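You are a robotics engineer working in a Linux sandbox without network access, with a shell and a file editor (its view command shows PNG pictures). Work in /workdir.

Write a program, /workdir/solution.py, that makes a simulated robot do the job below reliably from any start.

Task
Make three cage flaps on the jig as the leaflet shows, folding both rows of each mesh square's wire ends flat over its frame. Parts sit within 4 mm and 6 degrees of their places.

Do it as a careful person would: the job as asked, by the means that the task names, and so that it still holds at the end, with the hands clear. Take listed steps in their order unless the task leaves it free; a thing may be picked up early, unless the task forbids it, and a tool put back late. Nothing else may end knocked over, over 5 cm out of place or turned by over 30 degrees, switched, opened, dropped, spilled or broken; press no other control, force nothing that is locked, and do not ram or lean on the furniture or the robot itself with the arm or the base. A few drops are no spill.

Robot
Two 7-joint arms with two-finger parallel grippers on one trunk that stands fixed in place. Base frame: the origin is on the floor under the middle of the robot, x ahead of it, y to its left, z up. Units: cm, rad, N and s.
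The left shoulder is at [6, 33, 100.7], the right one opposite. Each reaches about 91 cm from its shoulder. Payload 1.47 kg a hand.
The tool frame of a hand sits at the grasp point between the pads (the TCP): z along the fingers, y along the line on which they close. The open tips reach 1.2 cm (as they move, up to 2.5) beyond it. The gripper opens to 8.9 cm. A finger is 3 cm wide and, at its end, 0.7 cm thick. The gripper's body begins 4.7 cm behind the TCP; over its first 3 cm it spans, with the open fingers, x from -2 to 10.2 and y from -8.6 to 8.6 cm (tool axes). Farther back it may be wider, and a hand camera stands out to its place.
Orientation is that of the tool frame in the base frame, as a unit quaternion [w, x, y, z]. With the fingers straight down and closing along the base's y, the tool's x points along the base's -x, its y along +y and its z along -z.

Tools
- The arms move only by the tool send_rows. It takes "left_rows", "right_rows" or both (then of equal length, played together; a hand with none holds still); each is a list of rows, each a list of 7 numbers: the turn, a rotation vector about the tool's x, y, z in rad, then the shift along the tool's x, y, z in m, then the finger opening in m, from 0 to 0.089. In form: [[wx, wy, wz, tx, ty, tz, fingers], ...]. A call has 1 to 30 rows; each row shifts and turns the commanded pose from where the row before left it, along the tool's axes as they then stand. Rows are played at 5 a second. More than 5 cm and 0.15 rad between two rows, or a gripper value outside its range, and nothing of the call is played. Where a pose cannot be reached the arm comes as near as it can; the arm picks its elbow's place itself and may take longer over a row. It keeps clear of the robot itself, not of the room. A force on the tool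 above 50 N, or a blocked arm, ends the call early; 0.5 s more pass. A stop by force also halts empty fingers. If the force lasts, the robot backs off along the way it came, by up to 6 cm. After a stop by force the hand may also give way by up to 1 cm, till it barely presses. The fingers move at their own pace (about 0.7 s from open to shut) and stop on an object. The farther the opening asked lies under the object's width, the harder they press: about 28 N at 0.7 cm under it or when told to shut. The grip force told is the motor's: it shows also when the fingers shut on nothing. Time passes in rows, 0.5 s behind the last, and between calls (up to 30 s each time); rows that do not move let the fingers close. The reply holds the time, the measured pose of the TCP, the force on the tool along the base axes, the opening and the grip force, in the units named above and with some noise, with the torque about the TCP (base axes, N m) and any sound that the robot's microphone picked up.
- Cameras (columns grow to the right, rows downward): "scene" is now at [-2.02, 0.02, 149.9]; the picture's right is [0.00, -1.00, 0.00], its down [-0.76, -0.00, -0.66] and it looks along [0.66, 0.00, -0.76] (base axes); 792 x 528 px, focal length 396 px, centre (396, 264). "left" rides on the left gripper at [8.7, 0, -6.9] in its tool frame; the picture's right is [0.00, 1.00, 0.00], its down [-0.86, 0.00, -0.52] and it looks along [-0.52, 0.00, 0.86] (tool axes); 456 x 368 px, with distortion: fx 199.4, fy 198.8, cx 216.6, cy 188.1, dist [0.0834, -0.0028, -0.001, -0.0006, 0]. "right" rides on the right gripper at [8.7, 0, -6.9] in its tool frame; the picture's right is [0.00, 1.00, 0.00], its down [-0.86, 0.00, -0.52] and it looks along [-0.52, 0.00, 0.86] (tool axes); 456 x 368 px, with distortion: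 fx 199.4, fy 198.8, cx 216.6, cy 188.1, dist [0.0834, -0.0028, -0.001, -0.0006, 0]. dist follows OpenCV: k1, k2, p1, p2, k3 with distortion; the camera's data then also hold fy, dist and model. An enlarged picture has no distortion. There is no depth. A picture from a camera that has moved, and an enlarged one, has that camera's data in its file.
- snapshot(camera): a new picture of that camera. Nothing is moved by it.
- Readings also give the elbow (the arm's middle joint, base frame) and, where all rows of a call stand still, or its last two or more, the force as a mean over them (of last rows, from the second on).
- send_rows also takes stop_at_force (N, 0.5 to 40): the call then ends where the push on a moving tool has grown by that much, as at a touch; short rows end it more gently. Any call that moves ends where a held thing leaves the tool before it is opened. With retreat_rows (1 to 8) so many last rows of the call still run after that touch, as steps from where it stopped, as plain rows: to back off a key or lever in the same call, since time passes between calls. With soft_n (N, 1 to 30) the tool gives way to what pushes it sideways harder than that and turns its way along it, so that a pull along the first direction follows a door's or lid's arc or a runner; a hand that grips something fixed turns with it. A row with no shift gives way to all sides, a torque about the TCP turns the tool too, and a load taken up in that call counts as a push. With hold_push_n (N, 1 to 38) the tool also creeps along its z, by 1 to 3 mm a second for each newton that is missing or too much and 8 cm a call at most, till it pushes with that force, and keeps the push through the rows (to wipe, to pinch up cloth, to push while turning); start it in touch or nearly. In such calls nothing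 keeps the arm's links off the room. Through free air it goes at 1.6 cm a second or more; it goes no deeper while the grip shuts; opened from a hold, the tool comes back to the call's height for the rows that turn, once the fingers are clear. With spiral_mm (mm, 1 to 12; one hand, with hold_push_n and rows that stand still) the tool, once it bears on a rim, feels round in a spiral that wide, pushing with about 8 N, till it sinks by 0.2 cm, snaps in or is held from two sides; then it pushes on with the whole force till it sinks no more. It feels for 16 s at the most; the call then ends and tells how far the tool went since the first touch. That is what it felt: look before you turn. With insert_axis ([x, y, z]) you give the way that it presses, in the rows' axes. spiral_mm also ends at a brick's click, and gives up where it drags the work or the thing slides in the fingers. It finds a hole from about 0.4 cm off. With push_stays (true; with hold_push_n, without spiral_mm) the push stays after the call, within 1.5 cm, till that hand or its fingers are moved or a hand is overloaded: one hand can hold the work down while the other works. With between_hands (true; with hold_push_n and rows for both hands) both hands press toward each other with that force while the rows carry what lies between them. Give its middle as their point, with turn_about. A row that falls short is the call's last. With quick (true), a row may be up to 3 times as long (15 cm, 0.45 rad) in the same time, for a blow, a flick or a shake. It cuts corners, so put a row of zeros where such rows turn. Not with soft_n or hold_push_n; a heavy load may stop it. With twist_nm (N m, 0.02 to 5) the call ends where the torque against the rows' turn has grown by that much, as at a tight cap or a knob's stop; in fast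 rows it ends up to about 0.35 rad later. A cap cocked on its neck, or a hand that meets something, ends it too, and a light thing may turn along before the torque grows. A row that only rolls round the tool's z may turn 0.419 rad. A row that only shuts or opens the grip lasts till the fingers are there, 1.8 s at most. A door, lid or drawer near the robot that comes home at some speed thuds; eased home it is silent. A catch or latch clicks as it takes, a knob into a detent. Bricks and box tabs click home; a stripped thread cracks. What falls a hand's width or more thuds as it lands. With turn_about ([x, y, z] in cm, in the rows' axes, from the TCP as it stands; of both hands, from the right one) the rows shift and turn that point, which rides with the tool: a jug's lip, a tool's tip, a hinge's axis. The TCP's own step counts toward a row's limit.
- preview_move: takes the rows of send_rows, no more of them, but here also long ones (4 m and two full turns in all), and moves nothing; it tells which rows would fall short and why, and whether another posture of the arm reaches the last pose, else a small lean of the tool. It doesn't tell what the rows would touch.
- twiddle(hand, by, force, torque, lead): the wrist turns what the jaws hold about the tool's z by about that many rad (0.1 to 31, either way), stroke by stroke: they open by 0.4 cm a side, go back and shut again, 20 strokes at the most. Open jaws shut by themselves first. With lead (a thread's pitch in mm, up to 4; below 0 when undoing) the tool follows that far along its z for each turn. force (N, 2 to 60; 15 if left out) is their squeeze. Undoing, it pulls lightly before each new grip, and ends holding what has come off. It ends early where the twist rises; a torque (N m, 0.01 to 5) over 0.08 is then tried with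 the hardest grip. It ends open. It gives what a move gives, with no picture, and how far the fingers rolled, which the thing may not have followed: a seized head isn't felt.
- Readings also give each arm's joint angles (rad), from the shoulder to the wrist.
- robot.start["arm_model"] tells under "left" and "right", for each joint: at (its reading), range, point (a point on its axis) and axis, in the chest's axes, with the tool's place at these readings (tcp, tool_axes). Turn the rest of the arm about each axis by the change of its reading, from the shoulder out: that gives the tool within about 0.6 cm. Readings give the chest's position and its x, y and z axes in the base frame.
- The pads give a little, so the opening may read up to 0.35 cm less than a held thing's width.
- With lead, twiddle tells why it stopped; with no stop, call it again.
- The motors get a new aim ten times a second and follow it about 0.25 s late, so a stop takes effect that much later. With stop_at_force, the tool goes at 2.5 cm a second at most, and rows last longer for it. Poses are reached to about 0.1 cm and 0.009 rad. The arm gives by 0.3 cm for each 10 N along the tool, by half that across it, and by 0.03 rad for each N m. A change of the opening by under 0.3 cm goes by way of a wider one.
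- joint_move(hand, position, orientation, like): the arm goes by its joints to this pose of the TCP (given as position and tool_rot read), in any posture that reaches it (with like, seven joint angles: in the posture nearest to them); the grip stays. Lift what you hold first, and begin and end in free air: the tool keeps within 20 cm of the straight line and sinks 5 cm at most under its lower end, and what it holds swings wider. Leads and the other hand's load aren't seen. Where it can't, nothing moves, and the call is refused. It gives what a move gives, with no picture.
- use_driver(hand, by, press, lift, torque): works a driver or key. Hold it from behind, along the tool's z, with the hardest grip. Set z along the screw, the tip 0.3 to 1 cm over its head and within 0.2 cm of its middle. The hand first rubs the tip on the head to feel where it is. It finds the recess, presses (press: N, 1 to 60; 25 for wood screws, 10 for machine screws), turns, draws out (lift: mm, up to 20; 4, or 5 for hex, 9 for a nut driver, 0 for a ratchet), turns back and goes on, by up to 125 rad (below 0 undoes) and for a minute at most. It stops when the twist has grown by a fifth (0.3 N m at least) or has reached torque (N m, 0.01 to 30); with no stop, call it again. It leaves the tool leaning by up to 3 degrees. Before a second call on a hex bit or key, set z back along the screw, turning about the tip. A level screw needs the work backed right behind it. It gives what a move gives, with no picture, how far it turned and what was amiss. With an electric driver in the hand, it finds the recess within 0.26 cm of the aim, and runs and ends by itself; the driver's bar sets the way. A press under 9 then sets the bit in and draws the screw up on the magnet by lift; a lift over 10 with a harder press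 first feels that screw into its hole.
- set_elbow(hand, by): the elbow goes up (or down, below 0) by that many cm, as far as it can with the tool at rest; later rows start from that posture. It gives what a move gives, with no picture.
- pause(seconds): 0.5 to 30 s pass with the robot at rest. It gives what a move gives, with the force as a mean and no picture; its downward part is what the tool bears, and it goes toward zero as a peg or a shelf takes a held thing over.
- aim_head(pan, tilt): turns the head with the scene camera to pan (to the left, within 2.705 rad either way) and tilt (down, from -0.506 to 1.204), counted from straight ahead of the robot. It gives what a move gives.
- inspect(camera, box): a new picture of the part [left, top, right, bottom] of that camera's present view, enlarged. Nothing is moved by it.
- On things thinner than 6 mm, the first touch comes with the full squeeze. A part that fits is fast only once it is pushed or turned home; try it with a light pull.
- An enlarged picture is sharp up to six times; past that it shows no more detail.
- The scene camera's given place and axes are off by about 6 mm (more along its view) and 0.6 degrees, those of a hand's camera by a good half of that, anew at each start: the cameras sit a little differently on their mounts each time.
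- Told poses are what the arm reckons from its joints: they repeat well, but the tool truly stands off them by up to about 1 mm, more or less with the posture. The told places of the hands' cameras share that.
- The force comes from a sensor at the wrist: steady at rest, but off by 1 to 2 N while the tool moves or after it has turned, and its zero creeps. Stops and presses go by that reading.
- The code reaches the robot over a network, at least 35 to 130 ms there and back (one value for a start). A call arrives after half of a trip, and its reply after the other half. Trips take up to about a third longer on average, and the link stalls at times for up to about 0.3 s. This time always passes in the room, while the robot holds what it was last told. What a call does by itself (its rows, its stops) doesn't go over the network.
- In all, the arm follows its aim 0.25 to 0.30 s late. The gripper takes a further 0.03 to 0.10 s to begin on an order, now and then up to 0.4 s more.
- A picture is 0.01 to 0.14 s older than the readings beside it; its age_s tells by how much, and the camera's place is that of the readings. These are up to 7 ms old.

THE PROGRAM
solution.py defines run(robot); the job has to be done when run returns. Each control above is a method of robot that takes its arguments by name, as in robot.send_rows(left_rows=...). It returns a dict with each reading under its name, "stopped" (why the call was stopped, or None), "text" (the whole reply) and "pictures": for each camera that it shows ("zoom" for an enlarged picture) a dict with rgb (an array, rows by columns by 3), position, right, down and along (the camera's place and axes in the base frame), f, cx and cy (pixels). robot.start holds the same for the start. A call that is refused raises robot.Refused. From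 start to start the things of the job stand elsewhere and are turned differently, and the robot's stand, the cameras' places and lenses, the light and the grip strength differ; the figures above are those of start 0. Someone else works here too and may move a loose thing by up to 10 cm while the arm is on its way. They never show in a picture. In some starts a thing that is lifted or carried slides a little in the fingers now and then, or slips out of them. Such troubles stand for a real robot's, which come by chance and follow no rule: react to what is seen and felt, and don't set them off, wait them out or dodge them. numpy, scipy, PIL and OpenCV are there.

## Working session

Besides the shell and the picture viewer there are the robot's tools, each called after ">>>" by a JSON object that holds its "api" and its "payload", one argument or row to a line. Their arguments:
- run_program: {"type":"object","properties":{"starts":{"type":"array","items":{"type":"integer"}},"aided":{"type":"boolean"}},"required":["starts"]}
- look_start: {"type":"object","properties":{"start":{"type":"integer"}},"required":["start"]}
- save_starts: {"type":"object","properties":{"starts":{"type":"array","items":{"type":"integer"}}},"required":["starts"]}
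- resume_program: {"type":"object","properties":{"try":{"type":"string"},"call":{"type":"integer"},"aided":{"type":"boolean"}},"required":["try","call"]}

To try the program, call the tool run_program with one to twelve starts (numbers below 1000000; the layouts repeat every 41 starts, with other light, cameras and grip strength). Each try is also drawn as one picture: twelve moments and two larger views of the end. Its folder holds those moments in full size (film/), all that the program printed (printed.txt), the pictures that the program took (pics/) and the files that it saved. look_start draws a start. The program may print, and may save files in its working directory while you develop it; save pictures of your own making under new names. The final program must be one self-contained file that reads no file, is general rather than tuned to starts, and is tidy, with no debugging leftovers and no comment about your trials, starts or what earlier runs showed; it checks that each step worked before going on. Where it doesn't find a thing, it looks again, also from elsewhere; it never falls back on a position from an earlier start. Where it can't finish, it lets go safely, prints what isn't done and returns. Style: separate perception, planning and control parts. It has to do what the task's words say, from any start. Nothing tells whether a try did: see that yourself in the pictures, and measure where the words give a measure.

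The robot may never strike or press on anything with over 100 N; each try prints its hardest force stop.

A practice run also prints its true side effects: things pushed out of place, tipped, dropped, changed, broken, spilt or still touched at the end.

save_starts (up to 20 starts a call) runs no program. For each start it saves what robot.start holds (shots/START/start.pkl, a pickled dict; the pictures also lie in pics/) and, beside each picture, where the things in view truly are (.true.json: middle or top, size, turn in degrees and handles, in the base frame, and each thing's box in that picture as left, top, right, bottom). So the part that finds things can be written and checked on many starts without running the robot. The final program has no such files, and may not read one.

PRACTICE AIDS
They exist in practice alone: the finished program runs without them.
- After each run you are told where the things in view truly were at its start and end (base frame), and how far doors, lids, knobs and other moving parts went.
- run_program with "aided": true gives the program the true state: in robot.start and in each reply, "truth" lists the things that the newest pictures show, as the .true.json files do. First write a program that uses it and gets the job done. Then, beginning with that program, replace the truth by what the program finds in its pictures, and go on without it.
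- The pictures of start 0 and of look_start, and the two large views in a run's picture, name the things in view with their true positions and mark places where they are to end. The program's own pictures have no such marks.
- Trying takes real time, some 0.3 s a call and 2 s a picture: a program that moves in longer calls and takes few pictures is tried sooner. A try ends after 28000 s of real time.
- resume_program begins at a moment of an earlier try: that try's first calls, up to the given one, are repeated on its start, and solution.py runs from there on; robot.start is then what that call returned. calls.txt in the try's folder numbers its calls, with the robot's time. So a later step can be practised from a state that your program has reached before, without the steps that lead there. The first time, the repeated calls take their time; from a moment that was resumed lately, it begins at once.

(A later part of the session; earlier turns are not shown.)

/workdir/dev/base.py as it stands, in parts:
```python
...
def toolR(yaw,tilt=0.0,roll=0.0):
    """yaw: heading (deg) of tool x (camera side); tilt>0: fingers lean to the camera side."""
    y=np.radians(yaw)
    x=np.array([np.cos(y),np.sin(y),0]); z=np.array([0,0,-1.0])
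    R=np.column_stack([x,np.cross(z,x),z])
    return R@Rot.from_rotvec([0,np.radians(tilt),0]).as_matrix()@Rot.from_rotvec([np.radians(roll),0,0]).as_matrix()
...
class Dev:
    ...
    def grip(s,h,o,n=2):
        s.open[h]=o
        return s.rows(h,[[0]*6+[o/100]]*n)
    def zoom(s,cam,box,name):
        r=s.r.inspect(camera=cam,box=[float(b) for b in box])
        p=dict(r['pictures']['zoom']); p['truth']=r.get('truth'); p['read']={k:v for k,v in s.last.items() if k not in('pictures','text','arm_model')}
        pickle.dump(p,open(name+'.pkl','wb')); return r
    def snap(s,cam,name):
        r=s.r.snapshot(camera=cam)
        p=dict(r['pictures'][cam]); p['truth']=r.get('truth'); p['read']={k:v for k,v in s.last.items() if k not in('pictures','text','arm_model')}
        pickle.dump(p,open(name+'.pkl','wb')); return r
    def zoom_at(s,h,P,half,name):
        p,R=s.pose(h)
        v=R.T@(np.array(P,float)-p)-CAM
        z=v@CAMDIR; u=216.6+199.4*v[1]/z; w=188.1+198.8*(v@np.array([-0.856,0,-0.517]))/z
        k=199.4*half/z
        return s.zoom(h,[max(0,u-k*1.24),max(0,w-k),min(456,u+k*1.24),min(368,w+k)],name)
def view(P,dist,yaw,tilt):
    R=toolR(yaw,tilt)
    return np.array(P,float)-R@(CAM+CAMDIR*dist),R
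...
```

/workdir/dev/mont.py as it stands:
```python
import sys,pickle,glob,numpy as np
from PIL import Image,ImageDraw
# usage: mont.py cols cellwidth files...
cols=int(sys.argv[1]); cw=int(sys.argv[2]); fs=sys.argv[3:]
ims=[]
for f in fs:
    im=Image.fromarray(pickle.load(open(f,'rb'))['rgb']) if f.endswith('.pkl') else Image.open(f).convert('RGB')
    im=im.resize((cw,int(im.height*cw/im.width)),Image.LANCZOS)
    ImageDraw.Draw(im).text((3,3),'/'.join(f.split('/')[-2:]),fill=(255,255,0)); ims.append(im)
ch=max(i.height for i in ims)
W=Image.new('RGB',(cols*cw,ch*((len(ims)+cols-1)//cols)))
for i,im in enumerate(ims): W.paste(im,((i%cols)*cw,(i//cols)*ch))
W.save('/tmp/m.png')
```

View /tmp/m.png

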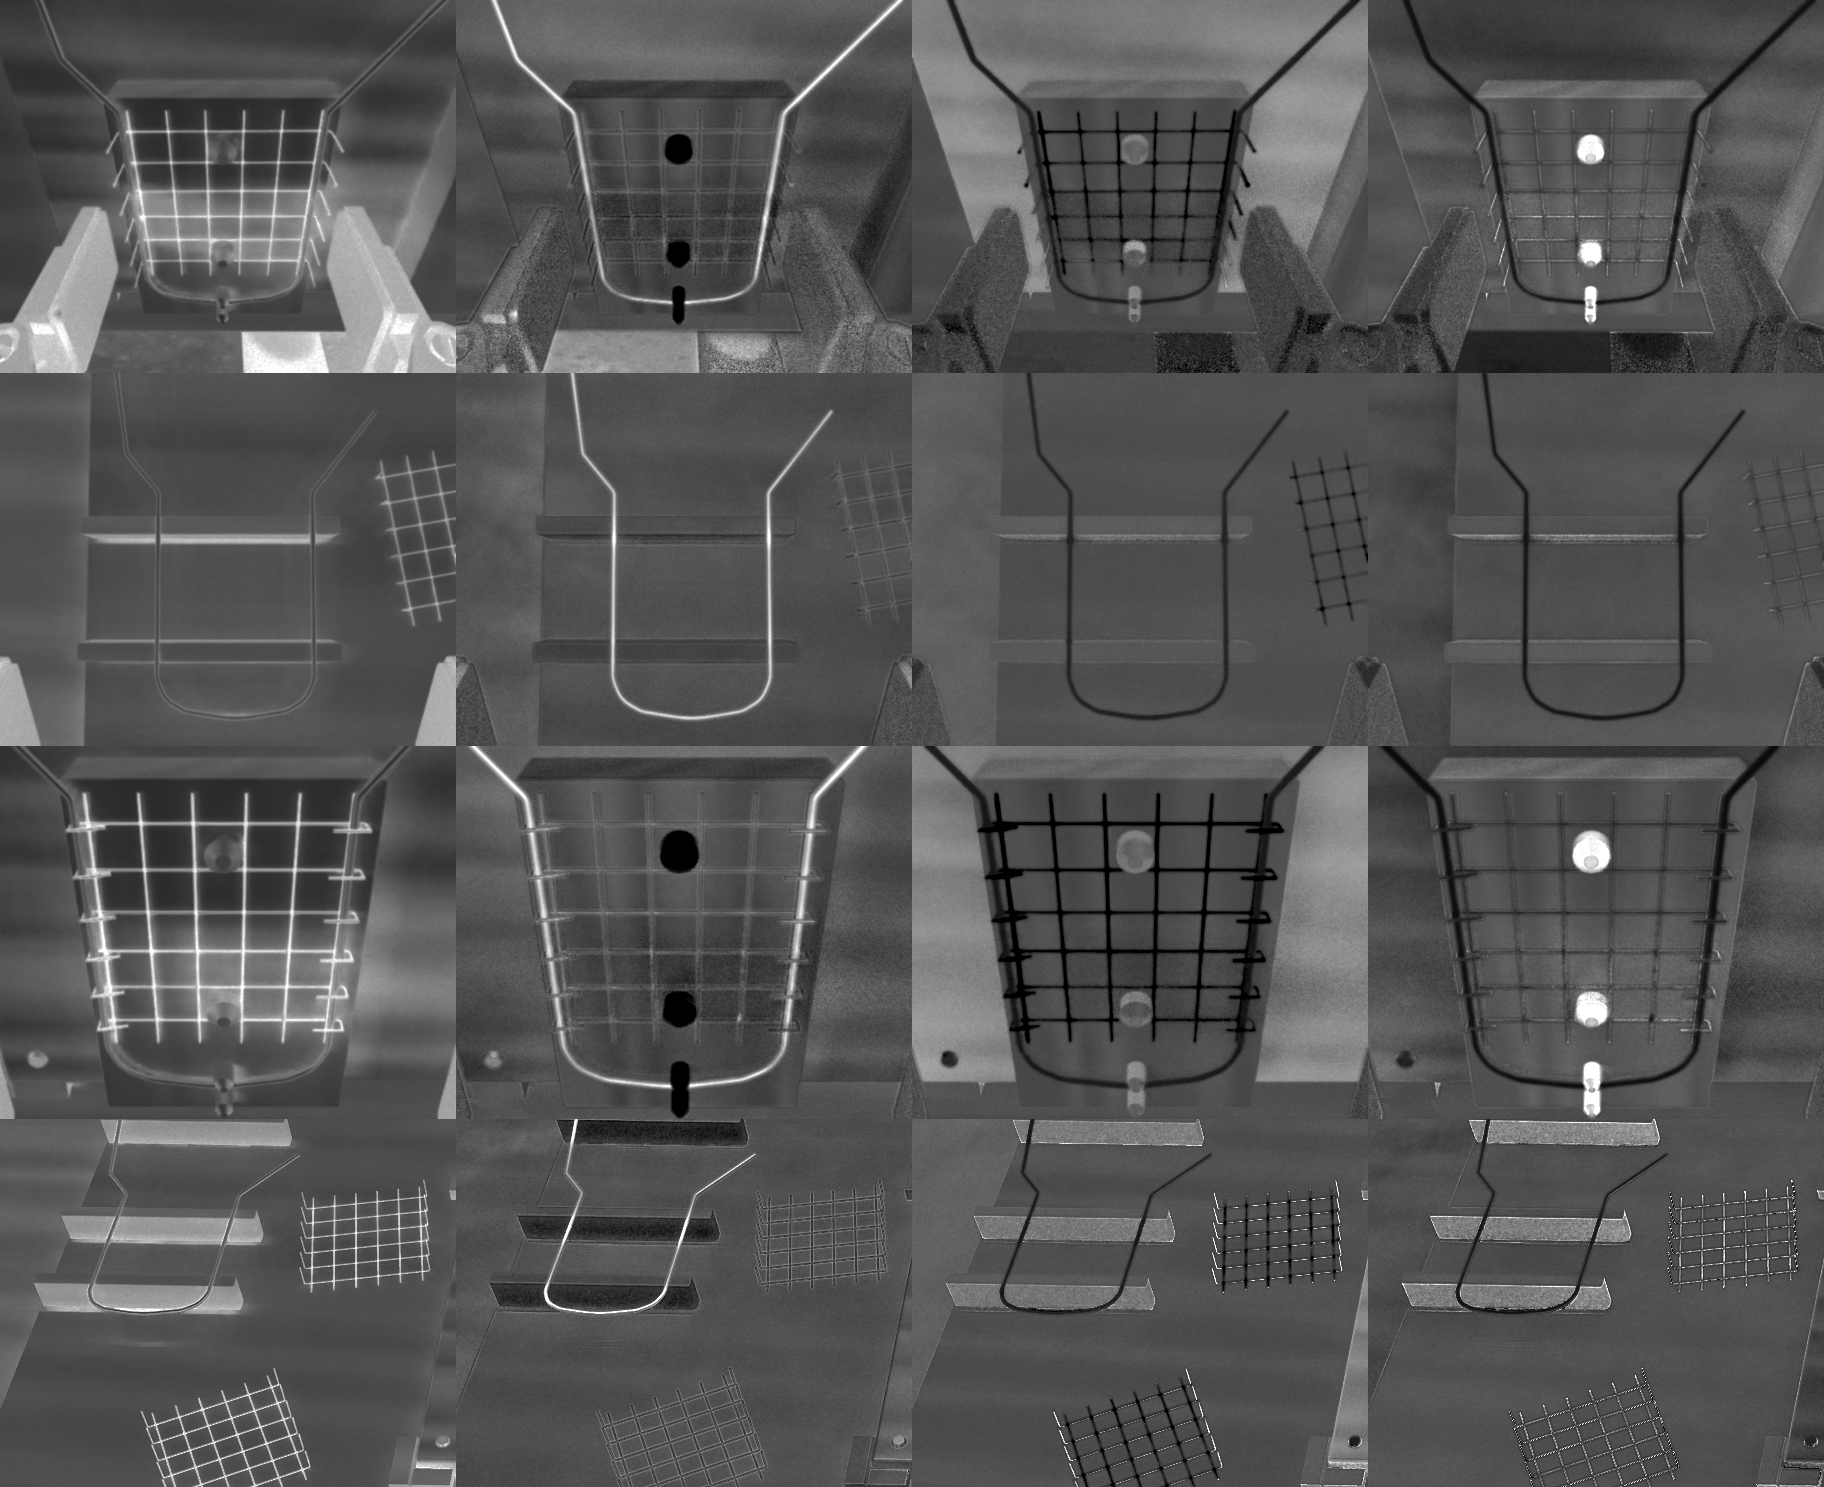

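```bash
cd /workdir; cat > dev/e11.py <<'E'
S={'left':np.array([6,33,100.7]),'right':np.array([6,-33,100.7])}
def like(h,p,yaw):
    hd=np.arctan2(p[1]-S[h][1],p[0]-6); y=np.radians(yaw)
    return [float(v) for v in ([-hd,0.5,0,1.4,0,1.2,y-hd] if h=='left' else [hd,0.5,0,1.4,0,1.2,hd-y])]
def run(robot):
    d=Dev(robot)
    def jm(h,p,yaw,tilt=0):
        try: d.jm(h,p,toolR(yaw,tilt),like(h,p,yaw)); return True
        except robot.Refused as e: print('refused',h,p,yaw,tilt,e); return False
    for h,s in(('left',1),('right',-1)): jm(h,[32,33*s,118],0); print(d.last[h+'_joint angles'],d.last['clock'])
    r=d.snap('scene','s_snap'); p=r['pictures']['scene']; T=r['truth']
    d.zoom('scene',[0,0,792,528],'s_full')
    jig=[t for t in T if 'jig' in t['name']][0]; a=jig['yaw']+90; J=np.array(jig['centre'][:2]+[75.2])
    Rz=Rot.from_euler('z',a,degrees=True).as_matrix()
    L=lambda x,y,z=0:J+Rz@[x,y,z]
    def sz(x0,x1,y0,y1,name):
        P=np.array([L(x,y) for x in(x0,x1) for y in(y0,y1)])
        v=(P-p['position'])@np.array([p['right'],p['down'],p['along']]).T
        uv=v[:,:2]/v[:,2:]*p['f']+[p['cx'],p['cy']]
        d.zoom('scene',list(np.clip(uv.min(0),0,None))+list(np.minimum(uv.max(0),[792,528])),name)
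    sz(-14,18,-22,22,'s_jig'); sz(-20,28,18,58,'s_left'); sz(-20,28,-56,-18,'s_right')
    for h,s in(('left',1),('right',-1)):
        if a<-20 and h=='left': continue
        def look(P,dist,yaw,tilt,half,name):
            q,R=view(P,dist,yaw+a,tilt)
            if jm(h,q,yaw+a,tilt): d.last=robot.pause(seconds=0.5); d.zoom_at(h,P,half,h[0]+'_'+name); return True
        B=L(-4.5,11.7*s,3)
        look(B,22,0,0,12,'b0')
        for i,(yaw,tilt) in enumerate([(0,0),(0,30),(70,0),(-70,0),(-140*s,-5)]):
            look(B,17,yaw,tilt,6.5,f'b{i+1}')
        look(B,24,0,0,14,'b6')
        if jm(h,L(-6,31*s,7.5),a,15):
            for o in(8.9,6.0,3.0):
                d.grip(h,o,4); d.zoom(h,[70,140,365,368],f'{h[0]}_f{o}')
            d.grip(h,8.9,4)
        look(L(4,36.3 if s>0 else -26.7,2),20,0,0,10,'fr0')
        look(L(8,36.3 if s>0 else -26.7,2),24,0,35,17,'fr1')
        look(L(-6,33*s,0),26,0,25,20,'w')
        jm(h,[32,33*s,118],0)
    print(d.last['clock'])
E
cat dev/base.py dev/e11.py > solution.py
```

```text
(no output)
```

>>> {"api": "run_program", "payload": {
  "starts": [1,7,10,16,22,17],
  "aided": true
}}

```text
start 1: the program crashed; ended at 8 s after 4 calls; force stops 0; side effects: none; picture: runs/014_start1/film.png
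truly, at the start (base frame, cm): pronged mesh square middle [56.5, 25.5, 75.4], turned -31.0 degrees; bent flap frame middle [79.1, 27.3, 77.3], turned -90.0 degrees; pronged mesh square middle [70.0, 17.0, 75.4], turned -90.0 degrees; bent flap frame middle [79.1, -35.7, 77.3], turned -90.0 degrees; pronged mesh square middle [56.0, -40.6, 75.4], turned -132.0 degrees; bent flap frame middle [79.1, -47.4, 77.3], turned -90.0 degrees; flap jig middle [68.5, -9.3, 77.1], turned -90.0 degrees
truly, at the end (base frame, cm): pronged mesh square middle [56.5, 25.5, 75.4], turned -31.0 degrees; bent flap frame middle [79.1, 27.3, 77.3], turned -90.0 degrees; pronged mesh square middle [70.0, 17.0, 75.4], turned -90.0 degrees; bent flap frame middle [79.1, -35.7, 77.3], turned -90.0 degrees; pronged mesh square middle [56.0, -40.6, 75.4], turned -132.0 degrees; bent flap frame middle [79.1, -47.4, 77.3], turned -90.0 degrees
[-0.003, -0.635, 0.002, 1.977, 0.002, 1.801, -0.002] 3.8
[0.002, -0.639, -0.002, 1.979, -0.002, 1.796, 0.003] 7.4
Traceback (most recent call last):
  File "solution.py", line 104, in run
    jig=[t for t in T if 'jig' in t['name']][0]; a=jig['yaw']+90; J=np.array(jig['centre'][:2]+[75.2])
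        ~~~~~~~~~~~~~~~~~~~~~~~~~~~~~~~~~~~~^^^
IndexError: list index out of range

start 7: the program crashed; ended at 7 s after 4 calls; force stops 0; side effects: none; picture: runs/014_start7/film.png
truly, at the start (base frame, cm): pronged mesh square middle [68.8, -12.9, 75.4], turned -88.0 degrees; bent flap frame middle [89.3, -22.5, 77.3], turned -135.0 degrees; pronged mesh square middle [75.7, -23.3, 75.4], turned -135.0 degrees; bent flap frame middle [44.8, -67.0, 77.3], turned -135.0 degrees; pronged mesh square middle [22.7, -65.2, 75.4], turned 138.0 degrees; bent flap frame middle [36.5, -75.3, 77.3], turned -135.0 degrees
truly, at the end (base frame, cm): pronged mesh square middle [68.8, -12.9, 75.4], turned -88.0 degrees; bent flap frame middle [89.3, -22.5, 77.3], turned -135.0 degrees; pronged mesh square middle [75.7, -23.3, 75.4], turned -135.0 degrees; bent flap frame middle [44.8, -67.0, 77.3], turned -135.0 degrees; pronged mesh square middle [22.7, -65.2, 75.4], turned 138.0 degrees; bent flap frame middle [36.5, -75.3, 77.3], turned -135.0 degrees
[0.0, -0.637, -0.002, 1.979, 0.003, 1.799, -0.002] 3.9
[-0.007, -0.641, 0.007, 1.983, 0.0, 1.798, -0.007] 6.8
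Traceback (most recent call last):
  File "solution.py", line 104, in run
    jig=[t for t in T if 'jig' in t['name']][0]; a=jig['yaw']+90; J=np.array(jig['centre'][:2]+[75.2])
        ~~~~~~~~~~~~~~~~~~~~~~~~~~~~~~~~~~~~^^^
IndexError: list index out of range

start 10: the program crashed; ended at 7 s after 4 calls; force stops 0; side effects: none; picture: runs/014_start10/film.png
truly, at the start (base frame, cm): pronged mesh square middle [58.0, 29.3, 75.4], turned -112.0 degrees; bent flap frame middle [79.1, 37.3, 77.3], turned -90.0 degrees; pronged mesh square middle [70.0, 27.0, 75.4], turned -90.0 degrees; bent flap frame middle [79.1, -25.7, 77.3], turned -90.0 degrees; pronged mesh square middle [56.3, -27.0, 75.4], turned -38.0 degrees; bent flap frame middle [79.1, -37.4, 77.3], turned -90.0 degrees; flap jig middle [68.5, 0.7, 77.1], turned -90.0 degrees
truly, at the end (base frame, cm): pronged mesh square middle [58.0, 29.3, 75.4], turned -112.0 degrees; bent flap frame middle [79.1, 37.3, 77.3], turned -90.0 degrees; pronged mesh square middle [70.0, 27.0, 75.4], turned -90.0 degrees; bent flap frame middle [79.1, -25.7, 77.3], turned -90.0 degrees; pronged mesh square middle [56.3, -27.0, 75.4], turned -38.0 degrees; bent flap frame middle [79.1, -37.4, 77.3], turned -90.0 degrees
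[0.002, -0.639, -0.002, 1.979, 0.0, 1.799, -0.002] 3.6
[0.0, -0.634, 0.0, 1.977, 0.0, 1.803, 0.0] 7.2
Traceback (most recent call last):
  File "solution.py", line 104, in run
    jig=[t for t in T if 'jig' in t['name']][0]; a=jig['yaw']+90; J=np.array(jig['centre'][:2]+[75.2])
        ~~~~~~~~~~~~~~~~~~~~~~~~~~~~~~~~~~~~^^^
IndexError: list index out of range

start 16: the program crashed; ended at 7 s after 4 calls; force stops 0; side effects: none; picture: runs/014_start16/film.png
truly, at the start (base frame, cm): pronged mesh square middle [62.8, 27.8, 75.4], turned 171.0 degrees; bent flap frame middle [79.1, 27.3, 77.3], turned -90.0 degrees; pronged mesh square middle [78.3, 19.2, 75.4], turned -5.0 degrees; bent flap frame middle [79.1, -35.7, 77.3], turned -90.0 degrees; pronged mesh square middle [55.8, -46.2, 75.4], turned 78.0 degrees; bent flap frame middle [79.1, -47.4, 77.3], turned -90.0 degrees; flap jig middle [68.5, -9.2, 77.1], turned -90.0 degrees
truly, at the end (base frame, cm): pronged mesh square middle [62.8, 27.8, 75.4], turned 171.0 degrees; bent flap frame middle [79.1, 27.3, 77.3], turned -90.0 degrees; pronged mesh square middle [78.3, 19.2, 75.4], turned -5.0 degrees; bent flap frame middle [79.1, -35.7, 77.3], turned -90.0 degrees; pronged mesh square middle [55.8, -46.2, 75.4], turned 78.0 degrees; bent flap frame middle [79.1, -47.4, 77.3], turned -90.0 degrees
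[0.0, -0.642, 0.002, 1.984, 0.0, 1.796, -0.002] 3.5
[0.003, -0.641, -0.002, 1.983, 0.0, 1.796, 0.003] 7.1
Traceback (most recent call last):
  File "solution.py", line 104, in run
    jig=[t for t in T if 'jig' in t['name']][0]; a=jig['yaw']+90; J=np.array(jig['centre'][:2]+[75.2])
        ~~~~~~~~~~~~~~~~~~~~~~~~~~~~~~~~~~~~^^^
IndexError: list index out of range

start 22: the program crashed; ended at 8 s after 4 calls; force stops 0; side effects: none; picture: runs/014_start22/film.png
truly, at the start (base frame, cm): pronged mesh square middle [66.8, 41.6, 74.2], turned 67.0 degrees; bent flap frame middle [79.1, 27.3, 77.3], turned -90.0 degrees; pronged mesh square middle [77.3, 16.6, 75.4], turned 8.0 degrees; bent flap frame middle [79.1, -35.7, 77.3], turned -90.0 degrees; pronged mesh square middle [54.3, -46.8, 75.4], turned -175.0 degrees; bent flap frame middle [79.1, -47.4, 77.3], turned -90.0 degrees; flap jig middle [68.5, -9.3, 77.1], turned -90.0 degrees
truly, at the end (base frame, cm): pronged mesh square middle [66.8, 41.6, 74.2], turned 67.0 degrees; bent flap frame middle [79.1, 27.3, 77.3], turned -90.0 degrees; pronged mesh square middle [77.3, 16.6, 75.4], turned 8.0 degrees; bent flap frame middle [79.1, -35.7, 77.3], turned -90.0 degrees; pronged mesh square middle [54.3, -46.8, 75.4], turned -175.0 degrees; bent flap frame middle [79.1, -47.4, 77.3], turned -90.0 degrees
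[-0.003, -0.639, 0.0, 1.981, 0.002, 1.798, -0.002] 3.8
[-0.012, -0.635, 0.005, 1.977, 0.003, 1.801, -0.007] 7.5
Traceback (most recent call last):
  File "solution.py", line 104, in run
    jig=[t for t in T if 'jig' in t['name']][0]; a=jig['yaw']+90; J=np.array(jig['centre'][:2]+[75.2])
        ~~~~~~~~~~~~~~~~~~~~~~~~~~~~~~~~~~~~^^^
IndexError: list index out of range

start 17: the program crashed; ended at 7 s after 4 calls; force stops 0; side effects: none; picture: runs/014_start17/film.png
truly, at the start (base frame, cm): pronged mesh square middle [58.5, 24.3, 75.4], turned 81.0 degrees; bent flap frame middle [79.1, 27.3, 77.3], turned -90.0 degrees; pronged mesh square middle [74.5, 17.1, 75.4], turned 70.0 degrees; bent flap frame middle [79.1, -35.7, 77.3], turned -90.0 degrees; pronged mesh square middle [60.9, -44.1, 75.4], turned -121.0 degrees; bent flap frame middle [79.1, -47.4, 77.3], turned -90.0 degrees; flap jig middle [68.5, -9.3, 77.1], turned -90.0 degrees; row of wire ends middle [59.0, -47.2, 76.1], turned to -0.0 degrees (shut -30.0, open 105.0)
truly, at the end (base frame, cm): pronged mesh square middle [58.5, 24.3, 75.4], turned 81.0 degrees; bent flap frame middle [79.1, 27.3, 77.3], turned -90.0 degrees; pronged mesh square middle [74.5, 17.1, 75.4], turned 70.0 degrees; bent flap frame middle [79.1, -35.7, 77.3], turned -90.0 degrees; pronged mesh square middle [60.9, -44.1, 75.4], turned -121.0 degrees; bent flap frame middle [79.1, -47.4, 77.3], turned -90.0 degrees
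truly, parts that move: row of wire ends turns from -30 (shut) to 105 (open) degrees: -0 at the start, -0 to -0 on the way, -0 at the end
[0.01, -0.637, -0.003, 1.979, -0.003, 1.801, 0.005] 3.5
[0.009, -0.635, -0.003, 1.977, -0.005, 1.801, 0.005] 7.1
Traceback (most recent call last):
  File "solution.py", line 104, in run
    jig=[t for t in T if 'jig' in t['name']][0]; a=jig['yaw']+90; J=np.array(jig['centre'][:2]+[75.2])
        ~~~~~~~~~~~~~~~~~~~~~~~~~~~~~~~~~~~~^^^
IndexError: list index out of range
```

```bash
cd /workdir; python3 - <<'E'
import pickle
for s in (1,7,10,16,22,17): print([t['name'][-9:] for t in pickle.load(open(f'runs/014_start{s}/s_snap.pkl','rb'))['truth']])
s=open('dev/e11.py').read()
s=s.replace("""jig=[t for t in T if 'jig' in t['name']][0]; a=jig['yaw']+90; J=np.array(jig['centre'][:2]+[75.2])
    Rz=Rot.from_euler('z',a,degrees=True).as_matrix()""","""fr=max([t for t in T if 'frame' in t['name']],key=lambda t:t['centre'][1]); a=fr['yaw']+90
    Rz=Rot.from_euler('z',a,degrees=True).as_matrix(); J=np.array(fr['centre'][:2]+[75.2])-Rz@[10.6,36.6,0]""")
s=s.replace("; print(d.last[h+'_joint angles'],d.last['clock'])","")
open('dev/e11.py','w').write(s)
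E
cat dev/base.py dev/e11.py > solution.py; python3 dev/mont.py 3 620 runs/014_start{1,7,22}/s_snap.pkl
```

```text
['sh square', 'lap frame', 'sh square', 'lap frame', 'sh square', 'lap frame']
['sh square', 'lap frame', 'sh square', 'lap frame', 'sh square', 'lap frame']
['sh square', 'lap frame', 'sh square', 'lap frame', 'sh square', 'lap frame']
['sh square', 'lap frame', 'sh square', 'lap frame', 'sh square', 'lap frame']
['sh square', 'lap frame', 'sh square', 'lap frame', 'sh square', 'lap frame']
['sh square', 'lap frame', 'sh square', 'lap frame', 'sh square', 'lap frame']
```

View /tmp/m.png

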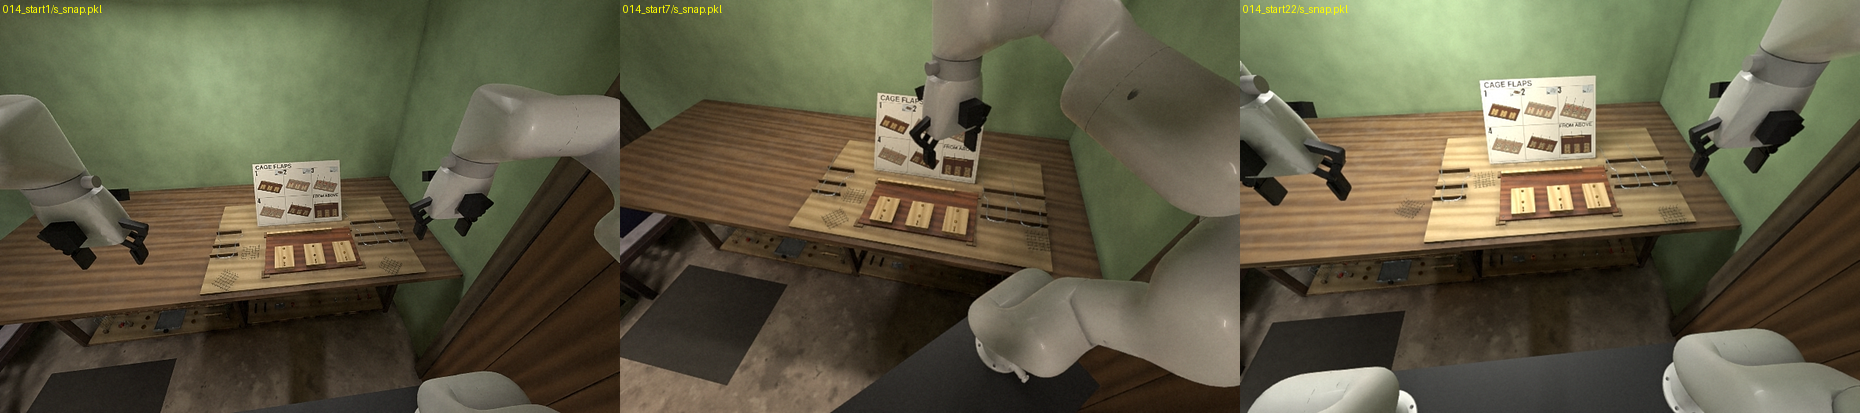

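>>> {"api": "run_program", "payload": {
  "starts": [1,7,10,16,22],
  "aided": true
}}

```text
start 1: the program ran to its end; ended at 107 s after 85 calls; force stops 0; side effects: none; picture: runs/015_start1/film.png
truly, at the start (base frame, cm): pronged mesh square middle [56.5, 25.5, 75.4], turned -31.0 degrees; bent flap frame middle [79.1, 27.3, 77.3], turned -90.0 degrees; pronged mesh square middle [70.0, 17.0, 75.4], turned -90.0 degrees; bent flap frame middle [79.1, -35.7, 77.3], turned -90.0 degrees; pronged mesh square middle [56.0, -40.6, 75.4], turned -132.0 degrees; bent flap frame middle [79.1, -47.4, 77.3], turned -90.0 degrees; flap jig middle [68.5, -9.3, 77.1], turned -90.0 degrees
truly, at the end (base frame, cm): pronged mesh square middle [56.5, 25.5, 75.4], turned -31.0 degrees; bent flap frame middle [79.1, 27.3, 77.3], turned -90.0 degrees; pronged mesh square middle [70.0, 17.0, 75.4], turned -90.0 degrees; bent flap frame middle [79.1, -35.7, 77.3], turned -90.0 degrees; pronged mesh square middle [56.0, -40.6, 75.4], turned -132.0 degrees; bent flap frame middle [79.1, -47.4, 77.3], turned -90.0 degrees
truly, parts that move: row of wire ends turns from -30 (shut) to 105 (open) degrees: 0 at the start, 0 to 0 on the way, 0 at the end; row of wire ends turns from -30 (shut) to 105 (open) degrees: 0 at the start, 0 to 0 on the way, 0 at the end; row of wire ends turns from -30 (shut) to 105 (open) degrees: 0 at the start, 0 to 0 on the way, 0 at the end; row of wire ends turns from -30 (shut) to 105 (open) degrees: -0 at the start, -0 to -0 on the way, -0 at the end; row of wire ends turns from -30 (shut) to 105 (open) degrees: -0 at the start, -0 to -0 on the way, -0 at the end; row of wire ends turns from -30 (shut)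 to 105 (open) degrees: 0 at the start, 0 to 0 on the way, 0 at the end; row of wire ends turns from -30 (shut) to 105 (open) degrees: -0 at the start, -0 to -0 on the way, -0 at the end
107.3

start 7: the program ran to its end; ended at 57 s after 46 calls; force stops 0; side effects: none; picture: runs/015_start7/film.png
truly, at the start (base frame, cm): pronged mesh square middle [68.8, -12.9, 75.4], turned -88.0 degrees; bent flap frame middle [89.3, -22.5, 77.3], turned -135.0 degrees; pronged mesh square middle [75.7, -23.3, 75.4], turned -135.0 degrees; bent flap frame middle [44.8, -67.0, 77.3], turned -135.0 degrees; pronged mesh square middle [22.7, -65.2, 75.4], turned 138.0 degrees; bent flap frame middle [36.5, -75.3, 77.3], turned -135.0 degrees
truly, at the end (base frame, cm): pronged mesh square middle [68.8, -12.9, 75.4], turned -88.0 degrees; bent flap frame middle [89.3, -22.5, 77.3], turned -135.0 degrees; pronged mesh square middle [75.7, -23.3, 75.4], turned -135.0 degrees; bent flap frame middle [44.8, -67.0, 77.3], turned -135.0 degrees; pronged mesh square middle [22.7, -65.2, 75.4], turned 138.0 degrees; bent flap frame middle [36.5, -75.3, 77.3], turned -135.0 degrees
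truly, parts that move: row of wire ends turns from -30 (shut) to 105 (open) degrees: 0 at the start, 0 to 0 on the way, 0 at the end; row of wire ends turns from -30 (shut) to 105 (open) degrees: -0 at the start, -0 to -0 on the way, -0 at the end; row of wire ends turns from -30 (shut) to 105 (open) degrees: -0 at the start, -0 to -0 on the way, -0 at the end
56.5

start 10: the program ran to its end; ended at 103 s after 85 calls; force stops 0; side effects: none; picture: runs/015_start10/film.png
truly, at the start (base frame, cm): pronged mesh square middle [58.0, 29.3, 75.4], turned -112.0 degrees; bent flap frame middle [79.1, 37.3, 77.3], turned -90.0 degrees; pronged mesh square middle [70.0, 27.0, 75.4], turned -90.0 degrees; bent flap frame middle [79.1, -25.7, 77.3], turned -90.0 degrees; pronged mesh square middle [56.3, -27.0, 75.4], turned -38.0 degrees; bent flap frame middle [79.1, -37.4, 77.3], turned -90.0 degrees; flap jig middle [68.5, 0.7, 77.1], turned -90.0 degrees
truly, at the end (base frame, cm): pronged mesh square middle [58.0, 29.3, 75.4], turned -112.0 degrees; bent flap frame middle [79.1, 37.3, 77.3], turned -90.0 degrees; pronged mesh square middle [70.0, 27.0, 75.4], turned -90.0 degrees; bent flap frame middle [79.1, -25.7, 77.3], turned -90.0 degrees; pronged mesh square middle [56.3, -27.0, 75.4], turned -38.0 degrees; bent flap frame middle [79.1, -37.4, 77.3], turned -90.0 degrees
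truly, parts that move: row of wire ends turns from -30 (shut) to 105 (open) degrees: 0 at the start, 0 to 0 on the way, 0 at the end; row of wire ends turns from -30 (shut) to 105 (open) degrees: -0 at the start, -0 to -0 on the way, -0 at the end; row of wire ends turns from -30 (shut) to 105 (open) degrees: -0 at the start, -0 to -0 on the way, -0 at the end; row of wire ends turns from -30 (shut) to 105 (open) degrees: 0 at the start, 0 to 0 on the way, 0 at the end; row of wire ends turns from -30 (shut) to 105 (open) degrees: -0 at the start, -0 to -0 on the way, -0 at the end; row of wire ends turns from -30 (shut) to 105 (open) degrees: -0 at the start, -0 to -0 on the way, -0 at the end; row of wire ends turns from -30 (shut) to 105 (open) degrees: 0 at the start, 0 to 0 on the way, 0 at the end
102.9

start 16: the program ran to its end; ended at 105 s after 85 calls; force stops 0; side effects: none; picture: runs/015_start16/film.png
truly, at the start (base frame, cm): pronged mesh square middle [62.8, 27.8, 75.4], turned 171.0 degrees; bent flap frame middle [79.1, 27.3, 77.3], turned -90.0 degrees; pronged mesh square middle [78.3, 19.2, 75.4], turned -5.0 degrees; bent flap frame middle [79.1, -35.7, 77.3], turned -90.0 degrees; pronged mesh square middle [55.8, -46.2, 75.4], turned 78.0 degrees; bent flap frame middle [79.1, -47.4, 77.3], turned -90.0 degrees; flap jig middle [68.5, -9.2, 77.1], turned -90.0 degrees
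truly, at the end (base frame, cm): pronged mesh square middle [62.8, 27.8, 75.4], turned 171.0 degrees; bent flap frame middle [79.1, 27.3, 77.3], turned -90.0 degrees; pronged mesh square middle [78.3, 19.2, 75.4], turned -5.0 degrees; bent flap frame middle [79.1, -35.7, 77.3], turned -90.0 degrees; pronged mesh square middle [55.8, -46.2, 75.4], turned 78.0 degrees; bent flap frame middle [79.1, -47.4, 77.3], turned -90.0 degrees
truly, parts that move: row of wire ends turns from -30 (shut) to 105 (open) degrees: -0 at the start, -0 to -0 on the way, -0 at the end; row of wire ends turns from -30 (shut) to 105 (open) degrees: 0 at the start, 0 to 0 on the way, 0 at the end; row of wire ends turns from -30 (shut) to 105 (open) degrees: 0 at the start, 0 to 0 on the way, 0 at the end; row of wire ends turns from -30 (shut) to 105 (open) degrees: -0 at the start, -0 to -0 on the way, -0 at the end; row of wire ends turns from -30 (shut) to 105 (open) degrees: 0 at the start, 0 to 0 on the way, -0 at the end; row of wire ends turns from -30 (shut) to 105 (open) degrees: -0 at the start, -0 to -0 on the way, -0 at the end; row of wire ends turns from -30 (shut) to 105 (open) degrees: 0 at the start, 0 to 0 on the way, 0 at the end
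105.0

start 22: the program ran to its end; ended at 110 s after 85 calls; force stops 0; side effects: none; picture: runs/015_start22/film.png
truly, at the start (base frame, cm): pronged mesh square middle [66.8, 41.6, 74.2], turned 67.0 degrees; bent flap frame middle [79.1, 27.3, 77.3], turned -90.0 degrees; pronged mesh square middle [77.3, 16.6, 75.4], turned 8.0 degrees; bent flap frame middle [79.1, -35.7, 77.3], turned -90.0 degrees; pronged mesh square middle [54.3, -46.8, 75.4], turned -175.0 degrees; bent flap frame middle [79.1, -47.4, 77.3], turned -90.0 degrees; flap jig middle [68.5, -9.3, 77.1], turned -90.0 degrees
truly, at the end (base frame, cm): pronged mesh square middle [66.8, 41.6, 74.2], turned 67.0 degrees; bent flap frame middle [79.1, 27.3, 77.3], turned -90.0 degrees; pronged mesh square middle [77.3, 16.6, 75.4], turned 8.0 degrees; bent flap frame middle [79.1, -35.7, 77.3], turned -90.0 degrees; pronged mesh square middle [54.3, -46.8, 75.4], turned -175.0 degrees; bent flap frame middle [79.1, -47.4, 77.3], turned -90.0 degrees
truly, parts that move: row of wire ends turns from -30 (shut) to 105 (open) degrees: 0 at the start, 0 to 0 on the way, 0 at the end; row of wire ends turns from -30 (shut) to 105 (open) degrees: 0 at the start, 0 to 0 on the way, 0 at the end; row of wire ends turns from -30 (shut) to 105 (open) degrees: -0 at the start, -0 to -0 on the way, -0 at the end; row of wire ends turns from -30 (shut) to 105 (open) degrees: -0 at the start, -0 to -0 on the way, -0 at the end; row of wire ends turns from -30 (shut) to 105 (open) degrees: 0 at the start, 0 to 0 on the way, 0 at the end; row of wire ends turns from -30 (shut) to 105 (open) degrees: 0 at the start, 0 to 0 on the way, 0 at the end; row of wire ends turns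 from -30 (shut) to 105 (open) degrees: -0 at the start, -0 to -0 on the way, -0 at the end
109.8
```

```bash
cd /workdir; ls runs/015_start1 | tr '\n' ' '
```

```text
calls.txt film film.png l_b0.pkl l_b1.pkl l_b2.pkl l_b3.pkl l_b4.pkl l_b5.pkl l_b6.pkl l_f3.0.pkl l_f6.0.pkl l_f8.9.pkl l_fr0.pkl l_fr1.pkl l_w.pkl pics printed.txt r_b0.pkl r_b1.pkl r_b2.pkl r_b3.pkl r_b4.pkl r_b5.pkl r_b6.pkl r_f3.0.pkl r_f6.0.pkl r_f8.9.pkl r_fr0.pkl r_fr1.pkl r_w.pkl s_full.pkl s_jig.pkl s_left.pkl s_right.pkl s_snap.pkl solution.py 
```

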